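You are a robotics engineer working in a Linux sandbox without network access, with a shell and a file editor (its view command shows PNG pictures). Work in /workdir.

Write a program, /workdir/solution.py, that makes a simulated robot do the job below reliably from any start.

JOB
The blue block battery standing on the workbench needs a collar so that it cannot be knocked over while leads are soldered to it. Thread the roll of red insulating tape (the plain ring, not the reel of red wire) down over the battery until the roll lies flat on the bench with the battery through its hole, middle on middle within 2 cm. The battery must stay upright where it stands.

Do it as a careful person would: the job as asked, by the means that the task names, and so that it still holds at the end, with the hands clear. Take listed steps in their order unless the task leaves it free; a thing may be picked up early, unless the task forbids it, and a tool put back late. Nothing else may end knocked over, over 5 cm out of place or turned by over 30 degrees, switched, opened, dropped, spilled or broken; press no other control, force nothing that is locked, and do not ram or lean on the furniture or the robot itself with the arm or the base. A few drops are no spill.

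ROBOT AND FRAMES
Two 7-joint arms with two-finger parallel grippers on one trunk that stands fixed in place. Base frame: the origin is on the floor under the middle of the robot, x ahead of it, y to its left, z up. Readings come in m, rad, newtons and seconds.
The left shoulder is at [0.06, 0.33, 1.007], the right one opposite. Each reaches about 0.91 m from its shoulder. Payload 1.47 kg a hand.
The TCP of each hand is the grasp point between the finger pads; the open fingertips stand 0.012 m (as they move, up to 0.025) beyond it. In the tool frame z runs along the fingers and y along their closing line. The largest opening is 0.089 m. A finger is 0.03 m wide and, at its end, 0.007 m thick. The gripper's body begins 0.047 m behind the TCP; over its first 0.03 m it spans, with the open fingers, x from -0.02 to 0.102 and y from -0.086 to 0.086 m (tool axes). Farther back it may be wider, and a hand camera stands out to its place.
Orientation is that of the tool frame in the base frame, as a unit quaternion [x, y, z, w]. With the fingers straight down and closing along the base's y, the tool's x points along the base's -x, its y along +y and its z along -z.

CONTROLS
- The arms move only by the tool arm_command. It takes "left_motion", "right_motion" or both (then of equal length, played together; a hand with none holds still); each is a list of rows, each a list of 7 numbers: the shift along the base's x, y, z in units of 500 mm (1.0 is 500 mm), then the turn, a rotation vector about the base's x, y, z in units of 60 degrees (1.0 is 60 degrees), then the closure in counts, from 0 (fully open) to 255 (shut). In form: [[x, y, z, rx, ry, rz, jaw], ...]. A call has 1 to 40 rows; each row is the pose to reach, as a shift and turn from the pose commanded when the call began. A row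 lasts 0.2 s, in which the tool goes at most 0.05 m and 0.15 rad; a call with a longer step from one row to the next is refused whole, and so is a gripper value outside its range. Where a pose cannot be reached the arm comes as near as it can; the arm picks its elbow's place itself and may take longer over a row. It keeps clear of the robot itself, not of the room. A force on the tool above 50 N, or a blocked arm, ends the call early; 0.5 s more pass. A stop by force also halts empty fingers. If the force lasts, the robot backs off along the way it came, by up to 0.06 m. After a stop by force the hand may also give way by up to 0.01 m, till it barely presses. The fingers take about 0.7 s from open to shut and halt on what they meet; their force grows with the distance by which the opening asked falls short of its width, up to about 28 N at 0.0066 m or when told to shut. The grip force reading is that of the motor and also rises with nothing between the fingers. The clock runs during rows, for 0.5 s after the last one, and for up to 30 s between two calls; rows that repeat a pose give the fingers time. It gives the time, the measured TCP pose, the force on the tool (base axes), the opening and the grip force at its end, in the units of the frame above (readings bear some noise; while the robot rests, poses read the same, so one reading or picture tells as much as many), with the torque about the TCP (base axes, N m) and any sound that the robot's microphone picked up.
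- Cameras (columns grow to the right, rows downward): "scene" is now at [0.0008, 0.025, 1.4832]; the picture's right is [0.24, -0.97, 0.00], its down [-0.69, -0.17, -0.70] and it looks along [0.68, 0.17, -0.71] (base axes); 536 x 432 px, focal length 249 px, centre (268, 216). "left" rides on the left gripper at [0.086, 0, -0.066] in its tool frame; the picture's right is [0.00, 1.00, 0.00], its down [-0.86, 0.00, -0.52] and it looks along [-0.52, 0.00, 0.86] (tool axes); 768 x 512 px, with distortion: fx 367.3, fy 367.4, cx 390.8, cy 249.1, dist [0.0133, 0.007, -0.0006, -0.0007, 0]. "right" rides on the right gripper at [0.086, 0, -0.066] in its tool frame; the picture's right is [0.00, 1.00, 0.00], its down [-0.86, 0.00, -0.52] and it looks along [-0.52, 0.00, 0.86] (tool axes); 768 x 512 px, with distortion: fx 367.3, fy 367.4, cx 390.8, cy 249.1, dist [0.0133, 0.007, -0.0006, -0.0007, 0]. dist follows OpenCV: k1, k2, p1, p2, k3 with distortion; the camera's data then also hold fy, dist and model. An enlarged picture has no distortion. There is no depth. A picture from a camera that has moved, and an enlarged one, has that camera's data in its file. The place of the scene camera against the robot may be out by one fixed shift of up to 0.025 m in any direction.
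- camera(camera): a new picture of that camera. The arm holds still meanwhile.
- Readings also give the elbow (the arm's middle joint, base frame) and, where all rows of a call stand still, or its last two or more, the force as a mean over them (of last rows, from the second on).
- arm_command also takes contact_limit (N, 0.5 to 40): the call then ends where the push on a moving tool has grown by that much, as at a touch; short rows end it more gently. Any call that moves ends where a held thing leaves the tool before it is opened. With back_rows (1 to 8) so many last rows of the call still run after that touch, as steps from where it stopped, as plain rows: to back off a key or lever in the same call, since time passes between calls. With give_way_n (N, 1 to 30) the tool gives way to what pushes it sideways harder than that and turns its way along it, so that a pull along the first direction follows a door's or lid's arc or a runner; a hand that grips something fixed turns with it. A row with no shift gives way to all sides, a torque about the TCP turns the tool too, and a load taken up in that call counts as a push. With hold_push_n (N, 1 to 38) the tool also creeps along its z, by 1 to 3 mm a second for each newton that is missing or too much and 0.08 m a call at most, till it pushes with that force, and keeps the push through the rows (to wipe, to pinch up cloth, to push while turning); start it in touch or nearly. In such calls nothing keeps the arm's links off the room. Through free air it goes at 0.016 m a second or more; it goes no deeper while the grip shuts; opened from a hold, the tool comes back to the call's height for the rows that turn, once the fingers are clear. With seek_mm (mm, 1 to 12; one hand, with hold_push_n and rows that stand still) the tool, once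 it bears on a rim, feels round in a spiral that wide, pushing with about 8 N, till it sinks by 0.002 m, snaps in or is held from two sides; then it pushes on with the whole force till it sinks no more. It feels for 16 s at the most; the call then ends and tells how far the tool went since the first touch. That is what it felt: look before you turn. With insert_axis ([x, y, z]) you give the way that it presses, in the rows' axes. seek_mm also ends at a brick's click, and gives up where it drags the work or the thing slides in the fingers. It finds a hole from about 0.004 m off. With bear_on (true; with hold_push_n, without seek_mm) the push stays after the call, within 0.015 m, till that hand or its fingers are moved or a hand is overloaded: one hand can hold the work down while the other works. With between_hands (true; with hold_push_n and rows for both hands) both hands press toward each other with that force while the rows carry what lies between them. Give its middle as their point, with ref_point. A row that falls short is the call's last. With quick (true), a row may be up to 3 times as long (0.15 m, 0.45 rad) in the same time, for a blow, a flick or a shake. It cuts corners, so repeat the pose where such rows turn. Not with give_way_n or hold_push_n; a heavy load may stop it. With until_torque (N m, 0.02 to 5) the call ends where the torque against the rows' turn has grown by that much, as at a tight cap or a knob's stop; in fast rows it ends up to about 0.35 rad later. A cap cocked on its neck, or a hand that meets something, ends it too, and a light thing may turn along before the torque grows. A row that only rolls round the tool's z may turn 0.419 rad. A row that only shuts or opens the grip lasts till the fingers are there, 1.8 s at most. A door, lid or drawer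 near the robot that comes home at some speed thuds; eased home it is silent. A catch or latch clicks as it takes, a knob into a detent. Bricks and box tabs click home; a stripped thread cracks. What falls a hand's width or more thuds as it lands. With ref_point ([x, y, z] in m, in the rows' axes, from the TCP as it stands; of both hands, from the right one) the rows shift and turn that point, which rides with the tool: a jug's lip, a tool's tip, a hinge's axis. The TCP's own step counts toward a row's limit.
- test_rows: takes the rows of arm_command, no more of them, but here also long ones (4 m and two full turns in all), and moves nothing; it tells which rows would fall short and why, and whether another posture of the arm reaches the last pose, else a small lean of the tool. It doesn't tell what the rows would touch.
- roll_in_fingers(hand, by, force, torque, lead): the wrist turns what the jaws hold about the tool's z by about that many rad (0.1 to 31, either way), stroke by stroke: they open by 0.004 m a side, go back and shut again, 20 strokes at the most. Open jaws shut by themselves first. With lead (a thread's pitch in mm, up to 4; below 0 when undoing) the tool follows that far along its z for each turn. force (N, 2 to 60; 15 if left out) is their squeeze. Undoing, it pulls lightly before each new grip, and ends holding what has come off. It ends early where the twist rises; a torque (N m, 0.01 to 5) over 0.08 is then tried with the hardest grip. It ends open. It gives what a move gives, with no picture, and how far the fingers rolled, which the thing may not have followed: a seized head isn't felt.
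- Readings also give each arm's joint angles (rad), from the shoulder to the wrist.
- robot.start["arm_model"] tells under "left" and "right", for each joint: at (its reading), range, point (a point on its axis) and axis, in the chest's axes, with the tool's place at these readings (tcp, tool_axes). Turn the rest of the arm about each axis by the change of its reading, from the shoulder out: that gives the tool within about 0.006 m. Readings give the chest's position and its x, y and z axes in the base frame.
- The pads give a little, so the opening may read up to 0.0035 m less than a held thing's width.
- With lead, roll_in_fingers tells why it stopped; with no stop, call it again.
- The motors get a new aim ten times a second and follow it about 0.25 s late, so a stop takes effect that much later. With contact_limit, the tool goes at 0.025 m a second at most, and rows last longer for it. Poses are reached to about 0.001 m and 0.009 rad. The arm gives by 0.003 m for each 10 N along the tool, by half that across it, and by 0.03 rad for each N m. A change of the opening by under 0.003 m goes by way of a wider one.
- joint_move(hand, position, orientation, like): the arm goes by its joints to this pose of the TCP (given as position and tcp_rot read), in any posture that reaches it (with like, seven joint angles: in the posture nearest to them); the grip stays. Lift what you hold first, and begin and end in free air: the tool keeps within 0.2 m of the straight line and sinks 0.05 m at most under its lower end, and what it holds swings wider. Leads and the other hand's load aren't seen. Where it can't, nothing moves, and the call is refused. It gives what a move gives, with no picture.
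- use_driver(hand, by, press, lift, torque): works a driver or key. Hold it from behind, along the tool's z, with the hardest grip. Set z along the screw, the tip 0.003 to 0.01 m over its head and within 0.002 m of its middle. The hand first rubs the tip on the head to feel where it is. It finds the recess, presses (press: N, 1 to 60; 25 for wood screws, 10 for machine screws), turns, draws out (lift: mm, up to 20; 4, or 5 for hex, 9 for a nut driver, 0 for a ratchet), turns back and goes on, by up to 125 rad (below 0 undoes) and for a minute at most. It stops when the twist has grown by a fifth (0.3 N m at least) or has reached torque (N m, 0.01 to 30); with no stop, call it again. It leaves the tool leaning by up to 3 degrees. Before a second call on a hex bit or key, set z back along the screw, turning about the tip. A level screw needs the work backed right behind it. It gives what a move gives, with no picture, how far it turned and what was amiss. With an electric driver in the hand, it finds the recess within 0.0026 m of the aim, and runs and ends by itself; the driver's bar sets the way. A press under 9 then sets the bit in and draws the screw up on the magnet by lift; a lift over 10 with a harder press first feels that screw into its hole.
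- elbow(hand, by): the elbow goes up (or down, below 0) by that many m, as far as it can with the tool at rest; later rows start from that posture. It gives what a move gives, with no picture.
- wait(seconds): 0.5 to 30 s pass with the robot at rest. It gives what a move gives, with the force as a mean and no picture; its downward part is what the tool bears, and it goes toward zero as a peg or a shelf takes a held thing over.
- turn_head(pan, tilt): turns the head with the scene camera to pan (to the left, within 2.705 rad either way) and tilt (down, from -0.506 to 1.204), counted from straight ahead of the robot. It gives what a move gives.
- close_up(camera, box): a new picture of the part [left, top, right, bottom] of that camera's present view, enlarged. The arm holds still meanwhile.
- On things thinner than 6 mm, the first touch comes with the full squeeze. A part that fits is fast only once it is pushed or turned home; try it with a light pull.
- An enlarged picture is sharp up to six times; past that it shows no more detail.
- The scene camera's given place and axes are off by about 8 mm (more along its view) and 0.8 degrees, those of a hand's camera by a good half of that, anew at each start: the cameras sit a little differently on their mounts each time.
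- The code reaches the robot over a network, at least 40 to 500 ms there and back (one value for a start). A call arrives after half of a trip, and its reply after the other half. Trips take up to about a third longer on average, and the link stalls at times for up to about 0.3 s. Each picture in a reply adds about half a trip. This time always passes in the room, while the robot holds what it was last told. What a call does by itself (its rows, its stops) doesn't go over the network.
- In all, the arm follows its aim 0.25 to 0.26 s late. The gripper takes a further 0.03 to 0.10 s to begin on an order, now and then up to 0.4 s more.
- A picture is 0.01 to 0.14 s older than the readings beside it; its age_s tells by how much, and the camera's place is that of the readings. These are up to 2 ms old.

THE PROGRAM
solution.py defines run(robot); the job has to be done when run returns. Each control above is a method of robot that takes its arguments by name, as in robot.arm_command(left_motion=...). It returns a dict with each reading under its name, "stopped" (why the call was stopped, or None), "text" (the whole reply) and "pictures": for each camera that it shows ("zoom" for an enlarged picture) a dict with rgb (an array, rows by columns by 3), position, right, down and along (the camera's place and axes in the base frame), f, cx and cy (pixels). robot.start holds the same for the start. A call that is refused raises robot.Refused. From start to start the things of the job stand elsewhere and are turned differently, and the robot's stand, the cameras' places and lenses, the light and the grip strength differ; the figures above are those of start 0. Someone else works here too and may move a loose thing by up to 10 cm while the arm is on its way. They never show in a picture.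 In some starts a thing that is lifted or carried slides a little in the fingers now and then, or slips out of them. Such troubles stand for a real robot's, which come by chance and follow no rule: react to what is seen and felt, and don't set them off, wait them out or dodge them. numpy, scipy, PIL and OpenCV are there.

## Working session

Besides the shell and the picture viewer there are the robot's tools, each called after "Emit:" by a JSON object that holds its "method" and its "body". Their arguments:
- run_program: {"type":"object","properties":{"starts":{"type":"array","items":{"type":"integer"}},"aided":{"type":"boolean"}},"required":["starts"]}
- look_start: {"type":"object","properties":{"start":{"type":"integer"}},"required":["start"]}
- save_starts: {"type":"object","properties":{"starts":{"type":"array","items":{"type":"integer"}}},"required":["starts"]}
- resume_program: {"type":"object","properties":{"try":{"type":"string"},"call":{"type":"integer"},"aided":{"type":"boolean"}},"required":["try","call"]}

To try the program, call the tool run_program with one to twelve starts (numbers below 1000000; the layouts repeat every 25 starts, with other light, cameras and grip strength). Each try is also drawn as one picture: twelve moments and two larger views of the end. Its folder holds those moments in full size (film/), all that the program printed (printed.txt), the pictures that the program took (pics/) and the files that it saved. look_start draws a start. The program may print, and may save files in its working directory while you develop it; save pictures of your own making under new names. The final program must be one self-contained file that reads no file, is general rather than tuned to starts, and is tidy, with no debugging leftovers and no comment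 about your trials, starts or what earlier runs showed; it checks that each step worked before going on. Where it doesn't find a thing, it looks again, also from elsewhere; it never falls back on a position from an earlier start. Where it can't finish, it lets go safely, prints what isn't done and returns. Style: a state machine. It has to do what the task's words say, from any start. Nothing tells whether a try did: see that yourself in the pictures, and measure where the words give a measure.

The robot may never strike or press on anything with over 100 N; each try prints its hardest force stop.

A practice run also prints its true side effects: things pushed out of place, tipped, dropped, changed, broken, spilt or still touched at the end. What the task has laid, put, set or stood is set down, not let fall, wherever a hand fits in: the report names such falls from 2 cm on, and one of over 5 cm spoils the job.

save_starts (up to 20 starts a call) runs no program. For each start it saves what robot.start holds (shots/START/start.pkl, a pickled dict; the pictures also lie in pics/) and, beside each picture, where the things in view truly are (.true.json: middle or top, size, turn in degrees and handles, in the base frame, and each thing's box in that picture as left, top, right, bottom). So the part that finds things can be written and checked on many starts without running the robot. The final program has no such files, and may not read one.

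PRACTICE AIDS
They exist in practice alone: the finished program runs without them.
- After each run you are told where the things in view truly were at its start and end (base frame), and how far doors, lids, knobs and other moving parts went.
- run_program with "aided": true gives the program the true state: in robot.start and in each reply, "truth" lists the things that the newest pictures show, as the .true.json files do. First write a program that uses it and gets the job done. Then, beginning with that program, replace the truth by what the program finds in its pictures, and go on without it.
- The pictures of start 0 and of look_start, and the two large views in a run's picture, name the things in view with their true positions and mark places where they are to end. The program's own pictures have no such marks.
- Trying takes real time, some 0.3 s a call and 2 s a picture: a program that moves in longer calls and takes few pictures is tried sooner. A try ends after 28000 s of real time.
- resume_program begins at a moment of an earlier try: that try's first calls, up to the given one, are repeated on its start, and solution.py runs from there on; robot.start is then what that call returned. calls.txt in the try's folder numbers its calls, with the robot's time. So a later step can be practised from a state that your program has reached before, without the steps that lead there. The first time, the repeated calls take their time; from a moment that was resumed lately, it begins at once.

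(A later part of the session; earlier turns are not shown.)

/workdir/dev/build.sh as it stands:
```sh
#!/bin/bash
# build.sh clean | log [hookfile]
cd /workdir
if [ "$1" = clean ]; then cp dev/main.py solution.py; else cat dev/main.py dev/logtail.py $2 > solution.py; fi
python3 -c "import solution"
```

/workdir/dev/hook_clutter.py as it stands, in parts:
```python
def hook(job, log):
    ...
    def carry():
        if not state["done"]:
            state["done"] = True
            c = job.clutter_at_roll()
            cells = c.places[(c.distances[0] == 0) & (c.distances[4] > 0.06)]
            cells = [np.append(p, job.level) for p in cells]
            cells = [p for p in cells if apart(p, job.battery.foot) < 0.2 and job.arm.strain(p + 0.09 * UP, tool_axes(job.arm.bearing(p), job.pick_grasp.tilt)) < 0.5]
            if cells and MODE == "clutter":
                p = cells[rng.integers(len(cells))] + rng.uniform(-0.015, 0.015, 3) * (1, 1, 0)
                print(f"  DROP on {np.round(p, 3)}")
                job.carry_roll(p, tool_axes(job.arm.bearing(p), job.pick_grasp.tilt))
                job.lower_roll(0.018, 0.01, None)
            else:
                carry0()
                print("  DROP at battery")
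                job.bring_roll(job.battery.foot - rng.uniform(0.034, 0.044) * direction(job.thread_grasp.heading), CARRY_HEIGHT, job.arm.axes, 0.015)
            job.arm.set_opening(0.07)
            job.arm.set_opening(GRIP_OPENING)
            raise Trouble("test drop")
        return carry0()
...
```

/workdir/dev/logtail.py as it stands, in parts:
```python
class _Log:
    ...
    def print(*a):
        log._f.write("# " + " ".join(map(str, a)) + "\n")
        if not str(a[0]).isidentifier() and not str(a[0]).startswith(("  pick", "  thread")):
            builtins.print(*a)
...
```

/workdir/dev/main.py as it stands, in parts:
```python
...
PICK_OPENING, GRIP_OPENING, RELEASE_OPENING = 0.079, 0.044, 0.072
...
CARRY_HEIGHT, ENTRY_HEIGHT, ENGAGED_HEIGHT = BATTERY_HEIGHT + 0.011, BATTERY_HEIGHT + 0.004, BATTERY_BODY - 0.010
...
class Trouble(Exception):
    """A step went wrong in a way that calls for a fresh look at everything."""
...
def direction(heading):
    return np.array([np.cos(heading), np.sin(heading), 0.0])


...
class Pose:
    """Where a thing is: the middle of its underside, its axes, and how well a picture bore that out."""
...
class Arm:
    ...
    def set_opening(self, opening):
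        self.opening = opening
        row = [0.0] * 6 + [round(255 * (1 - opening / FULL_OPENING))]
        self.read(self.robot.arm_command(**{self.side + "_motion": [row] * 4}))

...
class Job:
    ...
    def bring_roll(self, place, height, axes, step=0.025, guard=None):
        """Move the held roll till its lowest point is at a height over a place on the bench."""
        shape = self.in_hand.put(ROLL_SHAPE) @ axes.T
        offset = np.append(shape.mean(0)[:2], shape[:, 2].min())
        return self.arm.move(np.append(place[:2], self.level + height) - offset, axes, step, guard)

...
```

Emit:
{"method": "run_program", "body": {"starts": [55,60,58]}}

```text
start 55: the program ran to its end; ended at 150 s after 114 calls; force stops 0; side effects: none; picture: runs/015_start55/film.png
truly, at the start (base frame, m): insulating tape middle [0.537, -0.126, 0.809], turned -68.0 degrees; white workbench top top [1.089, -0.155, 0.8], turned -45.0 degrees; block battery middle [0.737, 0.041, 0.824], turned 0.0 degrees; black spare board middle [0.488, 0.212, 0.804], turned -71.0 degrees; stub aerial middle [0.647, 0.269, 0.804], turned 59.0 degrees; usb extender middle [0.657, 0.306, 0.804], turned 28.0 degrees; touch lead micro plug middle [0.603, 0.464, 0.807], turned 32.0 degrees; large video plug middle [0.625, 0.465, 0.806], turned 32.0 degrees; touch display middle [0.537, 0.526, 0.808], turned 32.0 degrees; blue memory stick middle [0.78, 0.245, 0.804], turned 105.0 degrees; touch lead middle [0.609, 0.519, 0.805]
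truly, at the end (base frame, m): insulating tape middle [0.737, 0.041, 0.809], turned -83.0 degrees; white workbench top top [1.089, -0.155, 0.8], turned -45.0 degrees; block battery middle [0.737, 0.041, 0.824], turned 0.0 degrees; touch display middle [0.537, 0.526, 0.808], turned 32.0 degrees; large video plug middle [0.625, 0.465, 0.806], turned 32.0 degrees; touch lead middle [0.609, 0.519, 0.805]; cable label middle [0.451, 0.63, 0.807], turned 26.0 degrees; usb card reader middle [0.546, 0.636, 0.819], turned 47.0 degrees; black spare board middle [0.488, 0.212, 0.804], turned -71.0 degrees; gps usb plug middle [0.388, 0.659, 0.804], turned 154.0 degrees; drive lead middle [0.624, 0.581, 0.803]; stub aerial middle [0.647, 0.269, 0.804], turned 59.0 degrees; usb extender middle [0.657, 0.306, 0.804], turned 28.0 degrees; black mini computer middle [0.515, 0.687, 0.814], turned 47.0 degrees
truly, parts that move: soldering station switch turns from -10 (shut) to 10 (open) degrees: -10 at the start, -10 to -10 on the way, -10 at the end; heat dial turns from -125 (shut) to 125 (open) degrees: -125 at the start, -125 to -125 on the way, -125 at the end; bottom left small parts cabinet drawer slides from 0 (shut) to 125 (open) mm: 0 at the start, 0 to 0 on the way, 0 at the end
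  DROP on [0.778 0.237 0.799]
  trouble: test drop
  trouble: the roll has turned in the fingers
  middles 0.5 mm apart, the roll 0.5 mm over the bench
Done: the roll of tape lies flat on the bench round the upright battery.

start 60: the program ran to its end; ended at 130 s after 87 calls; force stops 0; side effects: none; picture: runs/015_start60/film.png
truly, at the start (base frame, m): insulating tape middle [0.749, -0.051, 0.809], turned -95.0 degrees; white workbench top top [1.124, -0.19, 0.8], turned -45.0 degrees; block battery middle [0.755, 0.085, 0.824], turned 0.0 degrees; black spare board middle [0.523, 0.177, 0.804], turned -71.0 degrees; stub aerial middle [0.682, 0.234, 0.804], turned 59.0 degrees; usb extender middle [0.692, 0.271, 0.804], turned 28.0 degrees; touch lead micro plug middle [0.639, 0.428, 0.807], turned 32.0 degrees; touch display middle [0.572, 0.491, 0.808], turned 32.0 degrees; large video plug middle [0.66, 0.43, 0.806], turned 32.0 degrees; touch lead middle [0.644, 0.484, 0.805]
truly, at the end (base frame, m): insulating tape middle [0.755, 0.085, 0.809], turned -94.0 degrees; white workbench top top [1.124, -0.19, 0.8], turned -45.0 degrees; block battery middle [0.755, 0.085, 0.824], turned 0.0 degrees; touch display middle [0.572, 0.491, 0.808], turned 32.0 degrees; touch lead micro plug middle [0.639, 0.428, 0.807], turned 32.0 degrees; touch lead middle [0.644, 0.484, 0.805]; large video plug middle [0.66, 0.43, 0.806], turned 32.0 degrees; black mini computer middle [0.551, 0.652, 0.814], turned 47.0 degrees; drive lead middle [0.659, 0.546, 0.803]; black spare board middle [0.523, 0.177, 0.804], turned -71.0 degrees; tied gps cable middle [0.409, 0.716, 0.808], turned -35.0 degrees
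truly, parts that move: soldering station switch turns from -10 (shut) to 10 (open) degrees: -10 at the start, -10 to -10 on the way, -10 at the end; heat dial turns from -125 (shut) to 125 (open) degrees: -125 at the start, -125 to -125 on the way, -125 at the end; bottom left small parts cabinet drawer slides from 0 (shut) to 125 (open) mm: 0 at the start, 0 to 0 on the way, 0 at the end
  DROP on [0.85  0.217 0.8  ]
  trouble: test drop
  trouble: something is in the way under the roll
  middles 0.4 mm apart, the roll 0.0 mm over the bench
Done: the roll of tape lies flat on the bench round the upright battery.

start 58: the program ran to its end; ended at 195 s after 114 calls; force stops 0; side effects: none; picture: runs/015_start58/film.png
truly, at the start (base frame, m): insulating tape middle [0.636, -0.01, 0.809], turned -125.0 degrees; white workbench top top [1.23, -0.155, 0.8], turned -45.0 degrees; block battery middle [0.73, 0.233, 0.824], turned 0.0 degrees; black spare board middle [0.629, 0.212, 0.804], turned -71.0 degrees
truly, at the end (base frame, m): insulating tape middle [0.73, 0.233, 0.809], turned -104.0 degrees; white workbench top top [1.23, -0.155, 0.8], turned -45.0 degrees; block battery middle [0.73, 0.233, 0.824], turned 0.0 degrees; black spare board middle [0.629, 0.212, 0.804], turned -71.0 degrees; stub aerial middle [0.788, 0.269, 0.804], turned 59.0 degrees; touch display middle [0.678, 0.526, 0.808], turned 32.0 degrees; usb extender middle [0.798, 0.306, 0.804], turned 28.0 degrees; touch lead micro plug middle [0.745, 0.464, 0.807], turned 32.0 degrees
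truly, parts that move: soldering station switch turns from -10 (shut) to 10 (open) degrees: -10 at the start, -10 to -10 on the way, -10 at the end; heat dial turns from -125 (shut) to 125 (open) degrees: -125 at the start, -125 to -125 on the way, -125 at the end
  DROP on [0.645 0.188 0.799]
  trouble: test drop
  middles 0.4 mm apart, the roll 0.3 mm over the bench
Done: the roll of tape lies flat on the bench round the upright battery.
```

```bash
cd /workdir && grep -v "camera" runs/015_start60/log.txt | cut -c1-130 | sed -n 28,75p; grep "^#" runs/015_start55/log.txt | cut -c1-130 | sed -n 12,45p
```

```text
#   DROP on [0.85  0.217 0.8  ]
29 arm_command left t=37.5 rows=7 lim=None p=[0.8243, 0.0735, 0.8854] F=[0.6, -0.2, -0.7] w=0.0615 g=22.3 q=[0.328, 0.88, -0.005, 
30 arm_command left t=39.7 rows=7 lim=None p=[0.8461, 0.2184, 0.888] F=[1.2, 0.5, -0.4] w=0.0615 g=22.8 q=[0.162, 0.831, -0.021, 1
31 arm_command left t=41.5 rows=6 lim=None p=[0.8468, 0.2182, 0.844] F=[0.9, -0.8, -1.0] w=0.0615 g=23.0 q=[0.155, 0.916, -0.014, 
32 arm_command left t=43.2 rows=4 lim=None p=[0.8469, 0.2182, 0.8439] F=[-0.1, -0.5, 0.7] w=0.0704 g=0.1 q=[0.155, 0.916, -0.014, 
33 arm_command left t=44.9 rows=4 lim=None p=[0.8469, 0.2181, 0.844] F=[0.2, 0.4, 0.7] w=0.0601 g=22.6 q=[0.155, 0.916, -0.014, 1.
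#   trouble: test drop
# set_aside
34 arm_command left t=46.7 rows=4 lim=None p=[0.847, 0.2185, 0.886] F=[0.1, 1.3, -0.1] w=0.0601 g=23.3 q=[0.159, 0.838, -0.019, 1.
35 arm_command left t=49.8 rows=11 lim=None p=[0.6321, 0.1405, 0.8854] F=[1.5, 0.0, -0.1] w=0.0601 g=22.6 q=[0.295, 0.318, 0.038, 
36 arm_command left t=53.2 rows=18 lim=3.0 p=[0.6317, 0.1409, 0.843] F=[0.3, 0.1, -0.3] w=0.0601 g=23.1 q=[0.288, 0.435, 0.045, 2.
#   trouble: something is in the way under the roll
# set_aside
37 arm_command left t=55.0 rows=4 lim=None p=[0.6326, 0.142, 0.8862] F=[0.6, 0.2, -0.9] w=0.0601 g=23.1 q=[0.29, 0.314, 0.04, 2.32
38 arm_command left t=56.8 rows=4 lim=None p=[0.6178, 0.0811, 0.8858] F=[0.6, -0.8, -1.1] w=0.0601 g=23.0 q=[0.391, 0.335, 0.045, 
39 arm_command left t=60.2 rows=18 lim=3.0 p=[0.6178, 0.0819, 0.8412] F=[-0.4, -0.1, 0.7] w=0.0601 g=22.6 q=[0.379, 0.456, 0.056, 
40 arm_command left t=61.9 rows=4 lim=None p=[0.6176, 0.083, 0.8414] F=[-0.1, 0.0, -0.2] w=0.0721 g=0.1 q=[0.375, 0.456, 0.058, 2.
41 arm_command left t=64.0 rows=7 lim=None p=[0.6177, 0.0817, 0.9105] F=[0.0, -0.3, 0.1] w=0.0721 g=0.0 q=[0.405, 0.272, 0.031, 2.
# recover
# withdraw
42 arm_command left t=65.5 rows=4 lim=None p=[0.6172, 0.0826, 0.9585] F=[1.0, -0.5, -1.1] w=0.0721 g=0.1 q=[0.449, 0.161, -0.017, 
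43 arm_command left t=67.2 rows=4 lim=None p=[0.6172, 0.0826, 0.9585] F=[1.1, 0.1, 0.5] w=0.0888 g=0.0 q=[0.449, 0.161, -0.017, 2.
44 joint_move left t=69.2 rows=0 lim=None p=[0.4998, 0.2798, 1.1168] F=[0.1, 0.4, 0.1] w=0.0888 g=0.1 q=[0.347, -0.71, -0.227, 2.6
# survey
45 joint_move right t=70.8 rows=0 lim=None p=[0.5002, -0.2797, 1.1173] F=[0.0, 0.1, -0.4] w=0.0887 g=0.2 q=[0.356, -0.71, -0.236, 
# inspect_battery
48 joint_move right t=73.1 rows=0 lim=None p=[0.4397, -0.4301, 1.1473] F=[0.3, -0.3, 0.7] w=0.0887 g=0.0 q=[-0.309, -0.902, 0.017,
49 joint_move left t=76.0 rows=0 lim=None p=[0.6326, 0.0521, 0.9599] F=[0.5, -0.1, 0.1] w=0.0888 g=0.0 q=[0.588, 0.237, -0.147, 2.
51 joint_move left t=78.6 rows=0 lim=None p=[0.6804, 0.1825, 0.9593] F=[0.4, -0.6, -0.5] w=0.0888 g=0.0 q=[0.026, 0.243, 0.216, 2.
53 joint_move left t=80.1 rows=0 lim=None p=[0.7325, 0.0897, 0.9594] F=[-0.5, 0.2, 0.3] w=0.0888 g=0.1 q=[0.342, 0.468, 0.002, 1.7
# inspect_roll
55 joint_move left t=82.2 rows=0 lim=None p=[0.5041, 0.0521, 0.9599] F=[0.4, 0.7, 0.4] w=0.0888 g=0.0 q=[0.318, -0.108, 0.213, 2.4
57 joint_move left t=84.4 rows=0 lim=None p=[0.562, 0.1809, 0.9593] F=[-0.2, 0.1, -0.3] w=0.0888 g=0.2 q=[0.555, -0.108, -0.236, 2
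59 joint_move left t=86.8 rows=0 lim=None p=[0.6067, 0.0838, 0.9595] F=[-1.0, -0.6, 0.0] w=0.0888 g=0.1 q=[0.59, 0.127, -0.161, 2.
# plan
#   pick right h 36 t 45 cost 0.0
#   thread right h 31 t 45 cost 0.0
#   roll [0.629, 0.077, 0.7994] lean 0 score 1.00 detour False
# approach
61 joint_move left t=89.8 rows=0 lim=None p=[0.4392, 0.4311, 1.1472] F=[-0.2, 1.2, 0.4] w=0.0888 g=0.1 q=[-0.307, -0.902, 0.012, 2
62 joint_move right t=92.1 rows=0 lim=None p=[0.6258, 0.0754, 0.9591] F=[-0.4, 0.5, -0.2] w=0.0887 g=0.0 q=[0.627, 0.405, -0.005, 
63 arm_command right t=93.8 rows=4 lim=None p=[0.6265, 0.0746, 0.9592] F=[-0.1, -0.3, 0.5] w=0.0789 g=0.1 q=[0.627, 0.405, -0.003,
64 arm_command right t=95.5 rows=5 lim=None p=[0.6257, 0.0759, 0.8968] F=[0.6, -0.8, -0.2] w=0.0789 g=0.0 q=[0.627, 0.524, -0.002,
66 arm_command right t=98.5 rows=10 lim=4.0 p=[0.6257, 0.0776, 0.8538] F=[0.2, 0.7, -0.5] w=0.0789 g=0.1 q=[0.63, 0.62, -0.003, 1.
68 arm_command right t=101.8 rows=11 lim=3.0 p=[0.6255, 0.0774, 0.8264] F=[-0.1, 0.0, 0.2] w=0.0789 g=0.0 q=[0.628, 0.684, -0.002,
# grip
70 arm_command right t=104.2 rows=4 lim=None p=[0.6255, 0.0773, 0.8267] F=[0.3, -0.2, -0.3] w=0.0616 g=22.9 q=[0.628, 0.684, -0.00
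71 arm_command right t=105.6 rows=4 lim=None p=[0.6258, 0.0789, 0.8861] F=[0.6, 0.7, -0.3] w=0.0616 g=22.5 q=[0.637, 0.55, -0.009,
#   DROP on [0.778 0.237 0.799]
#   trouble: test drop
# recover
# withdraw
# survey
# inspect_battery
# inspect_roll
# plan
#   pick left h 26 t 45 cost 0.6
#   thread left h -23 t 45 cost 0.0
#   roll [0.7645, 0.2215, 0.8019] lean 0 score 1.00 detour False
# approach
# grip
#   in hand [-14.9, -0.4, 23.3] lean 38.5 side 5.8
# carry
#   trouble: the roll has turned in the fingers
# set_aside
# recover
# withdraw
# survey
# inspect_battery
# inspect_roll
# plan
#   pick right h 39 t 45 cost 0.0
#   thread right h 29 t 45 cost 0.0
#   roll [0.6639, 0.1534, 0.7992] lean 0 score 1.00 detour False
# approach
# grip
#   in hand [-17.6, -0.3, 22.3] lean 45.3 side -0.4
# carry
#   in hand [-17.5, -0.5, 22.4] lean 45.3 side -0.4
#   battery True score 0.84 at [0.738, 0.0414] off [86.9 47. ]
# align
#   in hand [-17.7, -0.2, 22.3] lean 45.4 side -0.3
```

```bash
cd /workdir && cat > dev/hook_misc.py <<'EOF'


def hook(job, log):
    global find_batteries
    state = {"done": False}
    carry0, align0 = job.carry, job.align
    def mode():
        b = job.battery.foot
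        if abs(b[0] - 0.695) < 0.012 and abs(b[1] - 0.158) < 0.012:
            return "lean"
        return "seek"
    def carry():
        if not state["done"]:
            state["done"] = True
            if mode() == "lean":
                carry0()
                print("  DROP at 0.04")
                job.bring_roll(job.battery.foot, CARRY_HEIGHT, job.arm.axes, 0.015)
                job.bring_roll(job.battery.foot - 0.04 * direction(job.thread_grasp.heading), CARRY_HEIGHT, job.arm.axes, 0.015)
                job.arm.set_opening(0.07)
                job.arm.set_opening(GRIP_OPENING)
                raise Trouble("test drop")
            seed = int(np.asarray(log.start["pictures"]["scene"]["rgb"], np.int64).sum())
            rng = np.random.default_rng(seed)
            d = direction(rng.uniform(0, 6.28)) * rng.uniform(0.03, 0.1)
            print(f"  FALSE battery by {np.round(d, 3)}")
            job.battery = Pose(job.battery.foot + d, job.battery.axes, job.battery.score)
        return carry0()
    job.carry = carry
EOF
dev/build.sh log dev/hook_misc.py
```

```text
(no output)
```

Emit:
{"method": "run_program", "body": {"starts": [3,51,54,56,57,59]}}

```text
start 3: the program ran to its end; ended at 144 s after 106 calls; force stops 0; side effects: tape tipped; picture: runs/016_start3/film.png
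truly, at the start (base frame, m): insulating tape middle [0.58, 0.082, 0.809], turned -161.0 degrees; white workbench top top [1.124, -0.12, 0.8], turned -45.0 degrees; block battery middle [0.695, 0.158, 0.824], turned 0.0 degrees; black spare board middle [0.523, 0.248, 0.804], turned -71.0 degrees; stub aerial middle [0.682, 0.304, 0.804], turned 59.0 degrees; usb extender middle [0.692, 0.342, 0.804], turned 28.0 degrees; touch lead micro plug middle [0.639, 0.499, 0.807], turned 32.0 degrees; large video plug middle [0.66, 0.501, 0.806], turned 32.0 degrees; touch display middle [0.572, 0.562, 0.808], turned 32.0 degrees; touch lead middle [0.644, 0.555, 0.805]; video lead middle [0.68, 0.525, 0.747]; drive lead middle [0.659, 0.617, 0.803]; usb card reader middle [0.581, 0.671, 0.819], turned 47.0 degrees; cable label middle [0.487, 0.665, 0.807], turned 26.0 degrees; blue memory stick middle [0.815, 0.28, 0.804], turned 105.0 degrees; touch lead usb plug middle [0.582, 0.671, 0.81], turned 47.0 degrees
truly, at the end (base frame, m): insulating tape middle [0.695, 0.158, 0.809], turned 78.0 degrees; white workbench top top [1.124, -0.12, 0.8], turned -45.0 degrees; block battery middle [0.695, 0.158, 0.824], turned 0.0 degrees; black spare board middle [0.523, 0.248, 0.804], turned -71.0 degrees; stub aerial middle [0.682, 0.304, 0.804], turned 59.0 degrees; usb extender middle [0.692, 0.342, 0.804], turned 28.0 degrees; large video plug middle [0.66, 0.501, 0.806], turned 32.0 degrees; touch display middle [0.572, 0.562, 0.808], turned 32.0 degrees; blue memory stick middle [0.815, 0.28, 0.804], turned 105.0 degrees
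truly, parts that move: soldering station switch turns from -10 (shut) to 10 (open) degrees: -10 at the start, -10 to -10 on the way, -10 at the end; heat dial turns from -125 (shut) to 125 (open) degrees: -125 at the start, -125 to -125 on the way, -125 at the end
  DROP at 0.04
  trouble: test drop
  trouble: the roll is no longer where it lay
  middles 0.5 mm apart, the roll -1.3 mm over the bench
Done: the roll of tape lies flat on the bench round the upright battery.

start 51: the program ran to its end; ended at 107 s after 86 calls; force stops 0; side effects: none; picture: runs/016_start51/film.png
truly, at the start (base frame, m): insulating tape middle [0.66, -0.034, 0.809], turned -35.0 degrees; white workbench top top [1.16, -0.155, 0.8], turned -45.0 degrees; block battery middle [0.733, 0.128, 0.824], turned 0.0 degrees; black spare board middle [0.559, 0.212, 0.804], turned -71.0 degrees; stub aerial middle [0.717, 0.269, 0.804], turned 59.0 degrees; usb extender middle [0.728, 0.306, 0.804], turned 28.0 degrees; touch display middle [0.608, 0.526, 0.808], turned 32.0 degrees
truly, at the end (base frame, m): insulating tape middle [0.733, 0.127, 0.809], turned -21.0 degrees; white workbench top top [1.16, -0.155, 0.8], turned -45.0 degrees; block battery middle [0.733, 0.128, 0.824], turned 0.0 degrees; black spare board middle [0.559, 0.212, 0.804], turned -71.0 degrees; stub aerial middle [0.717, 0.269, 0.804], turned 59.0 degrees; usb extender middle [0.728, 0.306, 0.804], turned 28.0 degrees; touch display middle [0.608, 0.526, 0.808], turned 32.0 degrees; large video plug middle [0.695, 0.466, 0.806], turned 32.0 degrees
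truly, parts that move: soldering station switch turns from -10 (shut) to 10 (open) degrees: -10 at the start, -10 to -10 on the way, -10 at the end; heat dial turns from -125 (shut) to 125 (open) degrees: -125 at the start, -125 to -125 on the way, -125 at the end
  FALSE battery by [-0.059 -0.051  0.   ]
  middles 1.0 mm apart, the roll 0.1 mm over the bench
Done: the roll of tape lies flat on the bench round the upright battery.

start 54: the program ran to its end; ended at 69 s after 48 calls; force stops 0; side effects: none; picture: runs/016_start54/film.png
truly, at the start (base frame, m): insulating tape middle [0.839, -0.229, 0.809], turned -137.0 degrees; white workbench top top [1.124, -0.12, 0.8], turned -45.0 degrees; block battery middle [0.837, 0.077, 0.824], turned 0.0 degrees; black spare board middle [0.523, 0.248, 0.804], turned -71.0 degrees
truly, at the end (base frame, m): insulating tape middle [0.836, 0.078, 0.809], turned -117.0 degrees; white workbench top top [1.124, -0.12, 0.8], turned -45.0 degrees; block battery middle [0.837, 0.077, 0.824], turned 0.0 degrees; touch display middle [0.572, 0.562, 0.808], turned 32.0 degrees; black spare board middle [0.523, 0.248, 0.804], turned -71.0 degrees; large video plug middle [0.66, 0.501, 0.806], turned 32.0 degrees; stub aerial middle [0.682, 0.304, 0.804], turned 59.0 degrees; gps usb plug middle [0.423, 0.694, 0.804], turned 154.0 degrees; usb extender middle [0.692, 0.342, 0.804], turned 28.0 degrees; drive lead middle [0.659, 0.617, 0.803]
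truly, parts that move: soldering station switch turns from -10 (shut) to 10 (open) degrees: -10 at the start, -10 to -10 on the way, -10 at the end; heat dial turns from -125 (shut) to 125 (open) degrees: -125 at the start, -125 to -125 on the way, -125 at the end; bottom left small parts cabinet drawer slides from 0 (shut) to 125 (open) mm: 0 at the start, 0 to 0 on the way, 0 at the end
  FALSE battery by [-0.032  0.001  0.   ]
  middles 1.2 mm apart, the roll 0.0 mm over the bench
Done: the roll of tape lies flat on the bench round the upright battery.

start 56: the program ran to its end; ended at 74 s after 47 calls; force stops 0; side effects: none; picture: runs/016_start56/film.png
truly, at the start (base frame, m): insulating tape middle [0.851, -0.212, 0.809], turned 77.0 degrees; white workbench top top [1.195, -0.12, 0.8], turned -45.0 degrees; block battery middle [0.735, 0.08, 0.824], turned 0.0 degrees; black spare board middle [0.594, 0.248, 0.804], turned -71.0 degrees
truly, at the end (base frame, m): insulating tape middle [0.735, 0.08, 0.809], turned 100.0 degrees; white workbench top top [1.195, -0.12, 0.8], turned -45.0 degrees; block battery middle [0.735, 0.08, 0.824], turned 0.0 degrees; touch display middle [0.643, 0.562, 0.808], turned 32.0 degrees; black spare board middle [0.594, 0.248, 0.804], turned -71.0 degrees; cable label middle [0.557, 0.665, 0.807], turned 26.0 degrees; gps usb plug middle [0.494, 0.694, 0.804], turned 154.0 degrees; touch lead micro plug middle [0.709, 0.499, 0.807], turned 32.0 degrees
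truly, parts that move: soldering station switch turns from -10 (shut) to 10 (open) degrees: -10 at the start, -10 to -10 on the way, -10 at the end; heat dial turns from -125 (shut) to 125 (open) degrees: -125 at the start, -125 to -125 on the way, -125 at the end
  FALSE battery by [ 0.053 -0.085  0.   ]
  middles 0.4 mm apart, the roll -0.5 mm over the bench
Done: the roll of tape lies flat on the bench round the upright battery.

start 57: the program ran to its end; ended at 111 s after 74 calls; force stops 0; side effects: none; picture: runs/016_start57/film.png
truly, at the start (base frame, m): insulating tape middle [0.824, -0.026, 0.809], turned -154.0 degrees; white workbench top top [1.16, -0.226, 0.8], turned -45.0 degrees; block battery middle [0.675, 0.06, 0.824], turned 0.0 degrees; black spare board middle [0.559, 0.142, 0.804], turned -71.0 degrees; stub aerial middle [0.717, 0.198, 0.804], turned 59.0 degrees; usb extender middle [0.728, 0.235, 0.804], turned 28.0 degrees; touch display middle [0.608, 0.456, 0.808], turned 32.0 degrees; large video plug middle [0.695, 0.395, 0.806], turned 32.0 degrees; touch lead middle [0.68, 0.449, 0.805]
truly, at the end (base frame, m): insulating tape middle [0.676, 0.061, 0.809], turned -165.0 degrees; white workbench top top [1.16, -0.226, 0.8], turned -45.0 degrees; block battery middle [0.676, 0.061, 0.824], turned 0.0 degrees; touch display middle [0.608, 0.456, 0.808], turned 32.0 degrees; gps usb plug middle [0.459, 0.588, 0.804], turned 154.0 degrees; usb card reader middle [0.617, 0.565, 0.819], turned 47.0 degrees; black mini computer middle [0.586, 0.617, 0.814], turned 47.0 degrees; touch lead micro plug middle [0.674, 0.393, 0.807], turned 32.0 degrees; touch lead middle [0.68, 0.449, 0.805]; tied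 gps cable middle [0.444, 0.68, 0.808], turned -35.0 degrees; gps lead middle [0.402, 0.677, 0.803]; large video plug middle [0.695, 0.395, 0.806], turned 32.0 degrees; drive lead middle [0.695, 0.511, 0.803]; blue terminal board middle [0.491, 0.699, 0.806], turned 42.0 degrees
truly, parts that move: soldering station switch turns from -10 (shut) to 10 (open) degrees: -10 at the start, -10 to -10 on the way, -10 at the end; heat dial turns from -125 (shut) to 125 (open) degrees: -125 at the start, -125 to -125 on the way, -125 at the end
  trouble: the roll is no longer where it lay
  FALSE battery by [-0.044 -0.021  0.   ]
  middles 0.9 mm apart, the roll 0.3 mm over the bench
Done: the roll of tape lies flat on the bench round the upright battery.

start 59: the program ran to its end; ended at 63 s after 49 calls; force stops 0; side effects: none; picture: runs/016_start59/film.png
truly, at the start (base frame, m): insulating tape middle [0.811, 0.047, 0.809], turned -38.0 degrees; white workbench top top [1.16, -0.156, 0.8], turned -45.0 degrees; block battery middle [0.727, 0.025, 0.824], turned 0.0 degrees; black spare board middle [0.559, 0.212, 0.804], turned -71.0 degrees
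truly, at the end (base frame, m): insulating tape middle [0.727, 0.026, 0.809], turned -51.0 degrees; white workbench top top [1.16, -0.156, 0.8], turned -45.0 degrees; block battery middle [0.727, 0.025, 0.824], turned 0.0 degrees; touch display middle [0.608, 0.526, 0.808], turned 32.0 degrees; touch lead micro plug middle [0.674, 0.464, 0.807], turned 32.0 degrees; black spare board middle [0.559, 0.212, 0.804], turned -71.0 degrees; large video plug middle [0.696, 0.465, 0.806], turned 32.0 degrees; touch lead middle [0.68, 0.519, 0.805]; black mini computer middle [0.586, 0.687, 0.814], turned 47.0 degrees
truly, parts that move: soldering station switch turns from -10 (shut) to 10 (open) degrees: -10 at the start, -10 to -10 on the way, -10 at the end; heat dial turns from -125 (shut) to 125 (open) degrees: -125 at the start, -125 to -125 on the way, -125 at the end
  FALSE battery by [ 0.034 -0.023  0.   ]
  middles 0.6 mm apart, the roll 0.5 mm over the bench
Done: the roll of tape lies flat on the bench round the upright battery.
```

```bash
cd /workdir && for s in 3 51 57; do echo == $s; grep "^#" runs/016_start$s/log.txt | cut -c1-110 | tr '\n' ';' | sed 's/# //g'; echo; done
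```

```text
== 3
survey;inspect_battery;inspect_roll;plan;  pick right h 38 t 45 cost 0.0;  thread right h 38 t 45 cost 0.0;  roll [0.5826, 0.0843, 0.7997] lean 0 score 1.00 detour False;approach;grip;  in hand [-17.9, 0.1, 23.0] lean 45.5 side 0.1;carry;  in hand [-17.9, 0.2, 23.1] lean 45.5 side 0.1;  battery True score 0.86 at [0.6983, 0.1597] off [79.  60.5];  DROP at 0.04;  trouble: test drop;recover;withdraw;survey;inspect_battery;inspect_roll;plan;  pick right h 37 t 45 cost 0.0;  thread right h 38 t 45 cost 0.0;  roll [0.6169, 0.0943, 0.7996] lean 0 score 1.00 detour False;approach;  trouble: the roll is no longer where it lay;recover;withdraw;survey;inspect_battery;inspect_roll;plan;  pick left h -42 t 45 cost 0.5;  thread left h -15 t 45 cost 0.0;  roll [0.5702, 0.1765, 0.7998] lean 0 score 1.00 detour False;approach;grip;  in hand [-17.4, 0.8, 22.4] lean 45.0 side -0.8;carry;  in hand [-17.9, 1.1, 22.1] lean 45.1 side -1.1;  battery True score 0.92 at [0.6946, 0.1578] off [ 94.2 -27.1];align;  in hand [-17.9, 0.5, 21.9] lean 45.2 side -1.2;  battery True score 0.99 at [0.6952, 0.1571] off [ 0.6 -0.7];  in hand [-17.8, 0.5, 22.4] lean 45.1 side -1.2;  battery True score 0.91 at [0.6953, 0.1572] off [-0.1  0.6];thread;  in hand [-18.1, 0.7, 22.0] lean 45.3 side -1.4;  battery True score 0.89 at [0.6949, 0.1573] off [-0.3  0.6];release;  battery True score 1.00 at [0.6949, 0.1572] off 0;  middles 0.5 mm apart, the roll -1.3 mm over the bench;finish;withdraw;Done: the roll of tape lies flat on the bench round the upright battery.;shifts [([0.1, -0.3, 3.4], 0.42), ([-2.0, 4.4, -0.1], 0.48)] level 0.7996535702714462;
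== 51
survey;inspect_battery;inspect_roll;plan;  pick left h -31 t 45 cost 0.0;  thread left h -17 t 45 cost 0.0;  roll [0.6607, -0.0358, 0.7992] lean 0 score 1.00 detour False;approach;grip;  in hand [-17.0, 0.5, 23.2] lean 44.8 side 0.1;carry;  FALSE battery by [-0.059 -0.051  0.   ];  in hand [-17.3, 0.5, 23.0] lean 44.7 side -0.0;  battery False score 1.00 at [0.6741, 0.0768] off [ 97.2 -28.8];seek_battery;  in hand [-17.5, 0.6, 23.2] lean 44.6 side -0.1;  in hand [-17.4, 0.4, 23.2] lean 44.6 side 0.0;  in hand [-17.3, 0.4, 22.9] lean 44.6 side -0.3;set_aside;recover;withdraw;survey;inspect_battery;inspect_roll;plan;  pick left h -33 t 45 cost 0.0;  thread left h -17 t 45 cost 0.0;  roll [0.5765, -0.0099, 0.7992] lean 0 score 1.00 detour False;approach;grip;  in hand [-16.5, 0.2, 22.9] lean 44.7 side 0.2;carry;  in hand [-17.0, 0.6, 22.8] lean 44.7 side -0.1;  battery True score 0.94 at [0.7338, 0.1273] off [ 96.2 -28. ];align;  in hand [-16.9, 0.5, 22.2] lean 44.8 side -0.0;  battery True score 1.00 at [0.7332, 0.1269] off [-0.6 -1.2];  in hand [-17.0, 0.5, 22.8] lean 44.9 side -0.0;  battery True score 1.00 at [0.7335, 0.1268] off [0.4 0.2];thread;  in hand [-16.7, 0.7, 22.9] lean 44.8 side -0.1;  battery True score 0.97 at [0.7335, 0.1267] off [-0.4  0.4];release;  battery True score 1.00 at [0.7336, 0.1266] off 0;  middles 1.0 mm apart, the roll 0.1 mm over the bench;finish;withdraw;Done: the roll of tape lies flat on the bench round the upright battery.;shifts [([1.0, 0.7, 13.9], 0.44), ([3.3, -4.2, -0.6], 0.46)] level 0.7992224535086657;
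== 57
survey;inspect_battery;inspect_roll;plan;  pick right h 22 t 45 cost 0.0;  thread right h 32 t 45 cost 0.0;  roll [0.8262, -0.0249, 0.8004] lean 0 score 1.00 detour False;approach;  trouble: the roll is no longer where it lay;recover;withdraw;survey;inspect_battery;inspect_roll;plan;  pick right h 45 t 45 cost 0.2;  thread right h 32 t 45 cost 0.0;  roll [0.7633, -0.0037, 0.7991] lean 0 score 1.00 detour False;approach;grip;  in hand [-17.4, -0.5, 21.7] lean 44.9 side -0.2;carry;  FALSE battery by [-0.044 -0.021  0.   ];  in hand [-16.8, -0.1, 21.3] lean 44.8 side -0.3;  battery False score 1.00 at [0.6312, 0.0387] off [82.9 54.7];seek_battery;  in hand [-17.2, -0.3, 21.4] lean 44.8 side -0.3;carry;  in hand [-17.1, -0.3, 21.2] lean 44.8 side -0.3;  battery True score 0.91 at [0.677, 0.0617] off [82.9 54.1];align;  in hand [-16.7, -0.7, 21.1] lean 44.9 side -0.3;  battery True score 1.00 at [0.6768, 0.062] off [-0.2  1.1];  in hand [-17.3, -0.1, 21.4] lean 45.1 side -0.3;  battery True score 0.99 at [0.677, 0.0615] off [0.3 0.5];thread;  in hand [-17.0, -0.2, 21.4] lean 45.1 side -0.3;  battery True score 0.99 at [0.677, 0.0616] off [-0.4 -0. ];release;  battery True score 1.00 at [0.6774, 0.0618] off 0;  middles 0.9 mm apart, the roll 0.3 mm over the bench;finish;withdraw;Done: the roll of tape lies flat on the bench round the upright battery.;shifts [([-3.9, 2.6, -0.2], 0.36), ([-0.4, 5.1, 1.7], 0.48)] level 0.8004031682265919;
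```

View /workdir/runs/016_start3/film.png

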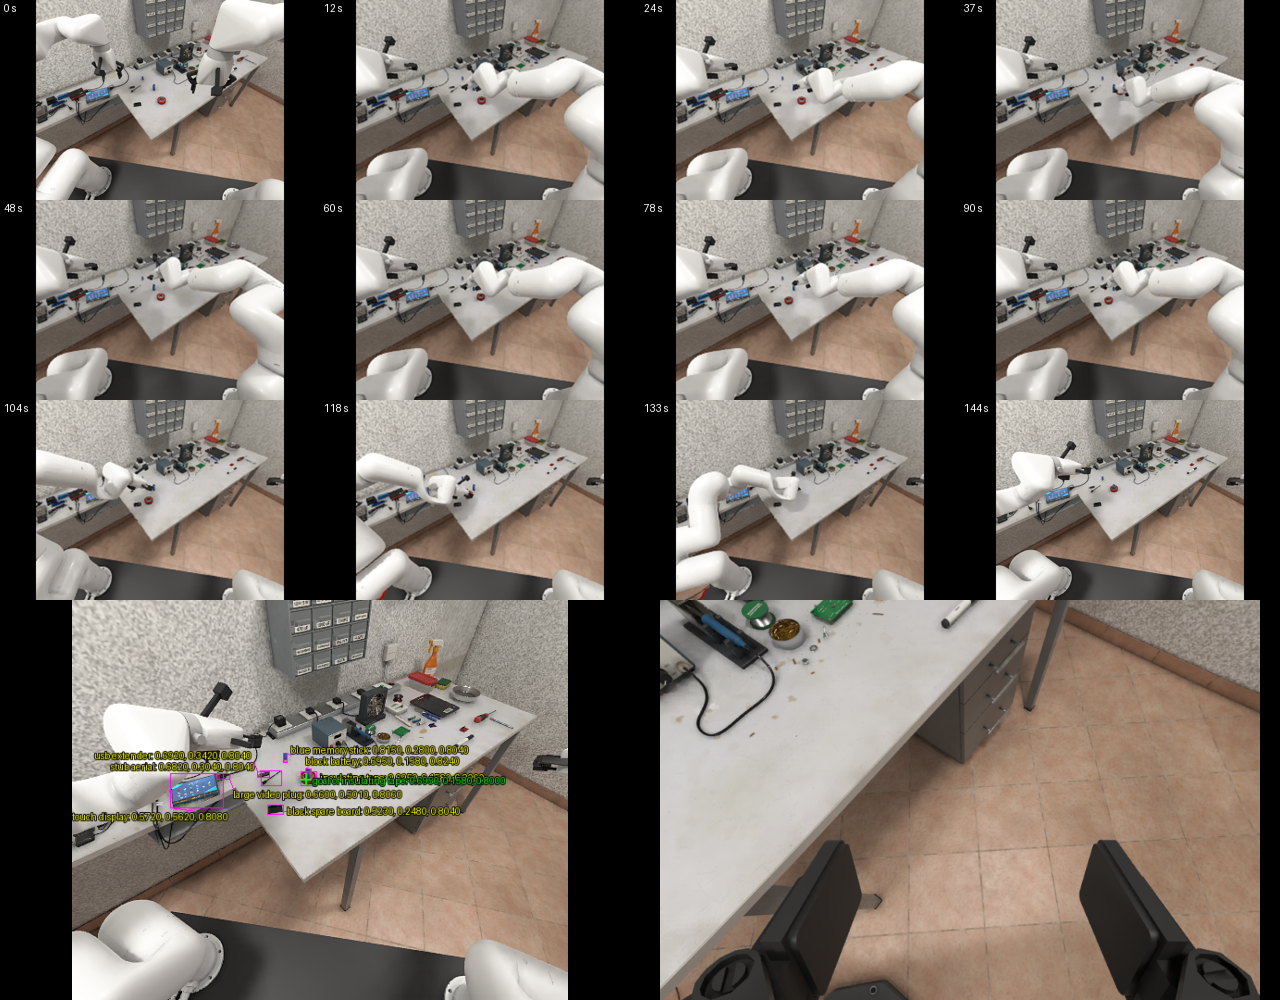

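```bash
cd /workdir && sed 's/^MODE = .*/MODE = "battery"/; s/rng.uniform(0.034, 0.044)/rng.uniform(0.036, 0.043)/' dev/hook_clutter.py > dev/hook_lean.py && dev/build.sh log dev/hook_lean.py
```

```text
(no output)
```

Emit:
{"method": "run_program", "body": {"starts": [61,62,75,76,77,78]}}

```text
start 61: the program ran to its end; ended at 225 s after 190 calls; force stops 0; side effects: none; picture: runs/017_start61/film.png
truly, at the start (base frame, m): insulating tape middle [0.65, -0.001, 0.809], turned -78.0 degrees; white workbench top top [1.16, -0.156, 0.8], turned -45.0 degrees; block battery middle [0.61, 0.135, 0.824], turned 0.0 degrees; black spare board middle [0.559, 0.212, 0.804], turned -71.0 degrees; stub aerial middle [0.717, 0.269, 0.804], turned 59.0 degrees
truly, at the end (base frame, m): insulating tape middle [0.613, 0.138, 0.809], turned -66.0 degrees; white workbench top top [1.16, -0.156, 0.8], turned -45.0 degrees; block battery middle [0.612, 0.137, 0.824], turned -1.0 degrees; touch display middle [0.608, 0.526, 0.808], turned 32.0 degrees; gps usb plug middle [0.459, 0.659, 0.804], turned 154.0 degrees; touch lead micro plug middle [0.674, 0.464, 0.807], turned 32.0 degrees; black spare board middle [0.559, 0.212, 0.804], turned -71.0 degrees; usb card reader middle [0.617, 0.636, 0.819], turned 47.0 degrees; large video plug middle [0.696, 0.465, 0.806], turned 32.0 degrees; touch lead middle [0.68, 0.519, 0.805]; touch lead usb plug middle [0.618, 0.635, 0.81], turned 47.0 degrees; drive lead usb plug middle [0.631, 0.647, 0.81], turned 47.0 degrees; black mini computer middle [0.586, 0.687, 0.814], turned 47.0 degrees
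truly, parts that move: soldering station switch turns from -10 (shut) to 10 (open) degrees: -10 at the start, -10 to -10 on the way, -10 at the end; heat dial turns from -125 (shut) to 125 (open) degrees: -125 at the start, -125 to -125 on the way, -125 at the end
  DROP at battery
  trouble: test drop
  trouble: the roll is no longer where it lay
  trouble: the roll is no longer where it lay
  trouble: the roll is no longer where it lay
  middles 1.0 mm apart, the roll 0.0 mm over the bench
Done: the roll of tape lies flat on the bench round the upright battery.

start 62: the program ran to its end; ended at 133 s after 104 calls; force stops 0; side effects: tape tipped; picture: runs/017_start62/film.png
truly, at the start (base frame, m): insulating tape middle [0.801, -0.273, 0.809], turned -147.0 degrees; white workbench top top [1.16, -0.155, 0.8], turned -45.0 degrees; block battery middle [0.689, 0.13, 0.824], turned 0.0 degrees; black spare board middle [0.559, 0.212, 0.804], turned -71.0 degrees
truly, at the end (base frame, m): insulating tape middle [0.689, 0.131, 0.809], turned -30.0 degrees; white workbench top top [1.16, -0.155, 0.8], turned -45.0 degrees; block battery middle [0.689, 0.13, 0.824], turned 0.0 degrees; touch display middle [0.608, 0.526, 0.808], turned 32.0 degrees; cable label middle [0.522, 0.63, 0.807], turned 26.0 degrees; gps usb plug middle [0.459, 0.659, 0.804], turned 154.0 degrees; touch lead micro plug middle [0.674, 0.464, 0.807], turned 32.0 degrees; small video plug middle [0.544, 0.658, 0.811], turned -43.0 degrees; computer power plug middle [0.533, 0.668, 0.811], turned -43.0 degrees; black spare board middle [0.559, 0.212, 0.804], turned -71.0 degrees; usb card reader middle [0.617, 0.636, 0.819], turned 47.0 degrees;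 large video plug middle [0.695, 0.466, 0.806], turned 32.0 degrees; touch lead middle [0.68, 0.519, 0.805]; touch lead usb plug middle [0.618, 0.635, 0.81], turned 47.0 degrees; drive lead usb plug middle [0.631, 0.647, 0.81], turned 47.0 degrees; black mini computer middle [0.586, 0.687, 0.814], turned 47.0 degrees
truly, parts that move: soldering station switch turns from -10 (shut) to 10 (open) degrees: -10 at the start, -10 to -10 on the way, -10 at the end; heat dial turns from -125 (shut) to 125 (open) degrees: -125 at the start, -125 to -125 on the way, -125 at the end
  trouble: the roll is no longer where it lay
  DROP at battery
  trouble: test drop
  middles 0.5 mm apart, the roll 0.3 mm over the bench
Done: the roll of tape lies flat on the bench round the upright battery.

start 75: the program ran to its end; ended at 251 s after 204 calls; force stops 0; side effects: tape tipped; insulating tape was let fall 4 cm into its place; picture: runs/017_start75/film.png
truly, at the start (base frame, m): insulating tape middle [0.76, -0.125, 0.809], turned 166.0 degrees; white workbench top top [1.16, -0.155, 0.8], turned -45.0 degrees; block battery middle [0.771, -0.027, 0.824], turned 0.0 degrees; black spare board middle [0.559, 0.212, 0.804], turned -71.0 degrees; stub aerial middle [0.717, 0.269, 0.804], turned 59.0 degrees; usb extender middle [0.728, 0.306, 0.804], turned 28.0 degrees
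truly, at the end (base frame, m): insulating tape middle [0.714, -0.053, 0.831], turned 109.0 degrees; white workbench top top [1.16, -0.155, 0.8], turned -45.0 degrees; block battery middle [0.771, -0.027, 0.824], turned 0.0 degrees; black spare board middle [0.559, 0.212, 0.804], turned -71.0 degrees; usb extender middle [0.728, 0.306, 0.804], turned 28.0 degrees; touch display middle [0.608, 0.526, 0.808], turned 32.0 degrees
truly, parts that move: heat dial turns from -125 (shut) to 125 (open) degrees: -125 at the start, -125 to -125 on the way, -125 at the end; soldering station switch turns from -10 (shut) to 10 (open) degrees: -10 at the start, -10 to -10 on the way, -10 at the end
  trouble: the roll slipped out of the fingers
  DROP at battery
  trouble: test drop
Not done: the roll of tape doesn't lie round the battery; the roll wasn't found.

start 76: the program ran to its end; ended at 156 s after 117 calls; force stops 0; side effects: none; picture: runs/017_start76/film.png
truly, at the start (base frame, m): insulating tape middle [0.66, -0.034, 0.809], turned -35.0 degrees; white workbench top top [1.16, -0.155, 0.8], turned -45.0 degrees; block battery middle [0.733, 0.128, 0.824], turned 0.0 degrees; black spare board middle [0.559, 0.212, 0.804], turned -71.0 degrees; stub aerial middle [0.717, 0.269, 0.804], turned 59.0 degrees; usb extender middle [0.728, 0.306, 0.804], turned 28.0 degrees
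truly, at the end (base frame, m): insulating tape middle [0.734, 0.127, 0.809], turned -41.0 degrees; white workbench top top [1.16, -0.155, 0.8], turned -45.0 degrees; block battery middle [0.734, 0.127, 0.824], turned -1.0 degrees; touch display middle [0.608, 0.526, 0.808], turned 32.0 degrees; gps usb plug middle [0.459, 0.659, 0.804], turned 154.0 degrees; touch lead micro plug middle [0.674, 0.464, 0.807], turned 32.0 degrees; black spare board middle [0.559, 0.212, 0.804], turned -71.0 degrees; usb card reader middle [0.617, 0.636, 0.819], turned 47.0 degrees; large video plug middle [0.695, 0.466, 0.806], turned 32.0 degrees; touch lead middle [0.68, 0.519, 0.805]; touch lead usb plug middle [0.618, 0.635, 0.81], turned 47.0 degrees; drive lead usb plug middle [0.631, 0.647, 0.81], turned 47.0 degrees; black mini computer middle [0.586, 0.687, 0.814], turned 47.0 degrees
truly, parts that move: soldering station switch turns from -10 (shut) to 10 (open) degrees: -10 at the start, -10 to -10 on the way, -10 at the end; heat dial turns from -125 (shut) to 125 (open) degrees: -125 at the start, -125 to -125 on the way, -125 at the end
  DROP at battery
  trouble: test drop
  trouble: the roll isn't seen in the fingers
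  middles 0.2 mm apart, the roll 0.1 mm over the bench
Done: the roll of tape lies flat on the bench round the upright battery.

start 77: the program ran to its end; ended at 204 s after 141 calls; force stops 0; side effects: none; picture: runs/017_start77/film.png
truly, at the start (base frame, m): insulating tape middle [0.602, 0.111, 0.809], turned -91.0 degrees; white workbench top top [1.089, -0.155, 0.8], turned -45.0 degrees; block battery middle [0.72, 0.149, 0.824], turned 0.0 degrees; gps usb plug middle [0.388, 0.659, 0.804], turned 154.0 degrees; gps lead middle [0.331, 0.748, 0.803]; tied gps cable middle [0.373, 0.751, 0.808], turned -35.0 degrees; gps receiver middle [0.28, 0.782, 0.808], turned 44.0 degrees; gps plug lead middle [0.408, 0.7, 0.804]; cable label middle [0.451, 0.63, 0.807], turned 26.0 degrees; computer power plug middle [0.463, 0.668, 0.811], turned -43.0 degrees; blue terminal board middle [0.42, 0.77, 0.806], turned 42.0 degrees; small video plug middle [0.474, 0.658, 0.811], turned -43.0 degrees; grey usb sound box middle [0.338, 0.833, 0.81], turned 43.0 degrees; video capture stick middle [0.222, 0.835, 0.808], turned -130.0 degrees; black mini computer middle [0.515, 0.687, 0.814], turned 47.0 degrees; white radio tuner stick middle [0.298, 0.871, 0.806], turned -47.0 degrees
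truly, at the end (base frame, m): insulating tape middle [0.722, 0.15, 0.809], turned -87.0 degrees; white workbench top top [1.089, -0.155, 0.8], turned -45.0 degrees; block battery middle [0.721, 0.15, 0.824], turned 0.0 degrees; touch display middle [0.537, 0.526, 0.808], turned 32.0 degrees; large video plug middle [0.625, 0.465, 0.806], turned 32.0 degrees; touch lead middle [0.609, 0.519, 0.805]; black spare board middle [0.488, 0.212, 0.804], turned -71.0 degrees; gps usb plug middle [0.388, 0.659, 0.804], turned 154.0 degrees; drive lead middle [0.624, 0.581, 0.803]; stub aerial middle [0.647, 0.269, 0.804], turned 59.0 degrees; usb extender middle [0.657, 0.306, 0.804], turned 28.0 degrees; black mini computer middle [0.515, 0.687, 0.814], turned 47.0 degrees
truly, parts that move: soldering station switch turns from -10 (shut) to 10 (open) degrees: -10 at the start, -10 to -10 on the way, -10 at the end; heat dial turns from -125 (shut) to 125 (open) degrees: -125 at the start, -125 to -125 on the way, -125 at the end; bottom left small parts cabinet drawer slides from 0 (shut) to 125 (open) mm: 0 at the start, 0 to 0 on the way, 0 at the end
  DROP at battery
  trouble: test drop
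  middles 1.0 mm apart, the roll 0.2 mm over the bench
Done: the roll of tape lies flat on the bench round the upright battery.

start 78: the program ran to its end; ended at 114 s after 81 calls; force stops 0; side effects: tape tipped; picture: runs/017_start78/film.png
truly, at the start (base frame, m): insulating tape middle [0.58, 0.082, 0.809], turned -161.0 degrees; white workbench top top [1.124, -0.12, 0.8], turned -45.0 degrees; block battery middle [0.695, 0.158, 0.824], turned 0.0 degrees; black spare board middle [0.523, 0.248, 0.804], turned -71.0 degrees; stub aerial middle [0.682, 0.304, 0.804], turned 59.0 degrees; usb extender middle [0.692, 0.342, 0.804], turned 28.0 degrees; touch display middle [0.572, 0.562, 0.808], turned 32.0 degrees
truly, at the end (base frame, m): insulating tape middle [0.696, 0.158, 0.809], turned 58.0 degrees; white workbench top top [1.124, -0.12, 0.8], turned -45.0 degrees; block battery middle [0.695, 0.158, 0.824], turned 0.0 degrees; touch display middle [0.572, 0.562, 0.808], turned 32.0 degrees; black spare board middle [0.523, 0.248, 0.804], turned -71.0 degrees; touch lead micro plug middle [0.639, 0.499, 0.807], turned 32.0 degrees; large video plug middle [0.66, 0.501, 0.806], turned 32.0 degrees; touch lead middle [0.644, 0.555, 0.805]; stub aerial middle [0.682, 0.304, 0.804], turned 59.0 degrees; usb extender middle [0.692, 0.342, 0.804], turned 28.0 degrees; drive lead middle [0.659, 0.617, 0.803]
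truly, parts that move: soldering station switch turns from -10 (shut) to 10 (open) degrees: -10 at the start, -10 to -10 on the way, -10 at the end; heat dial turns from -125 (shut) to 125 (open) degrees: -125 at the start, -125 to -125 on the way, -125 at the end
  DROP at battery
  trouble: test drop
  middles 0.6 mm apart, the roll 0.5 mm over the bench
Done: the roll of tape lies flat on the bench round the upright battery.
```

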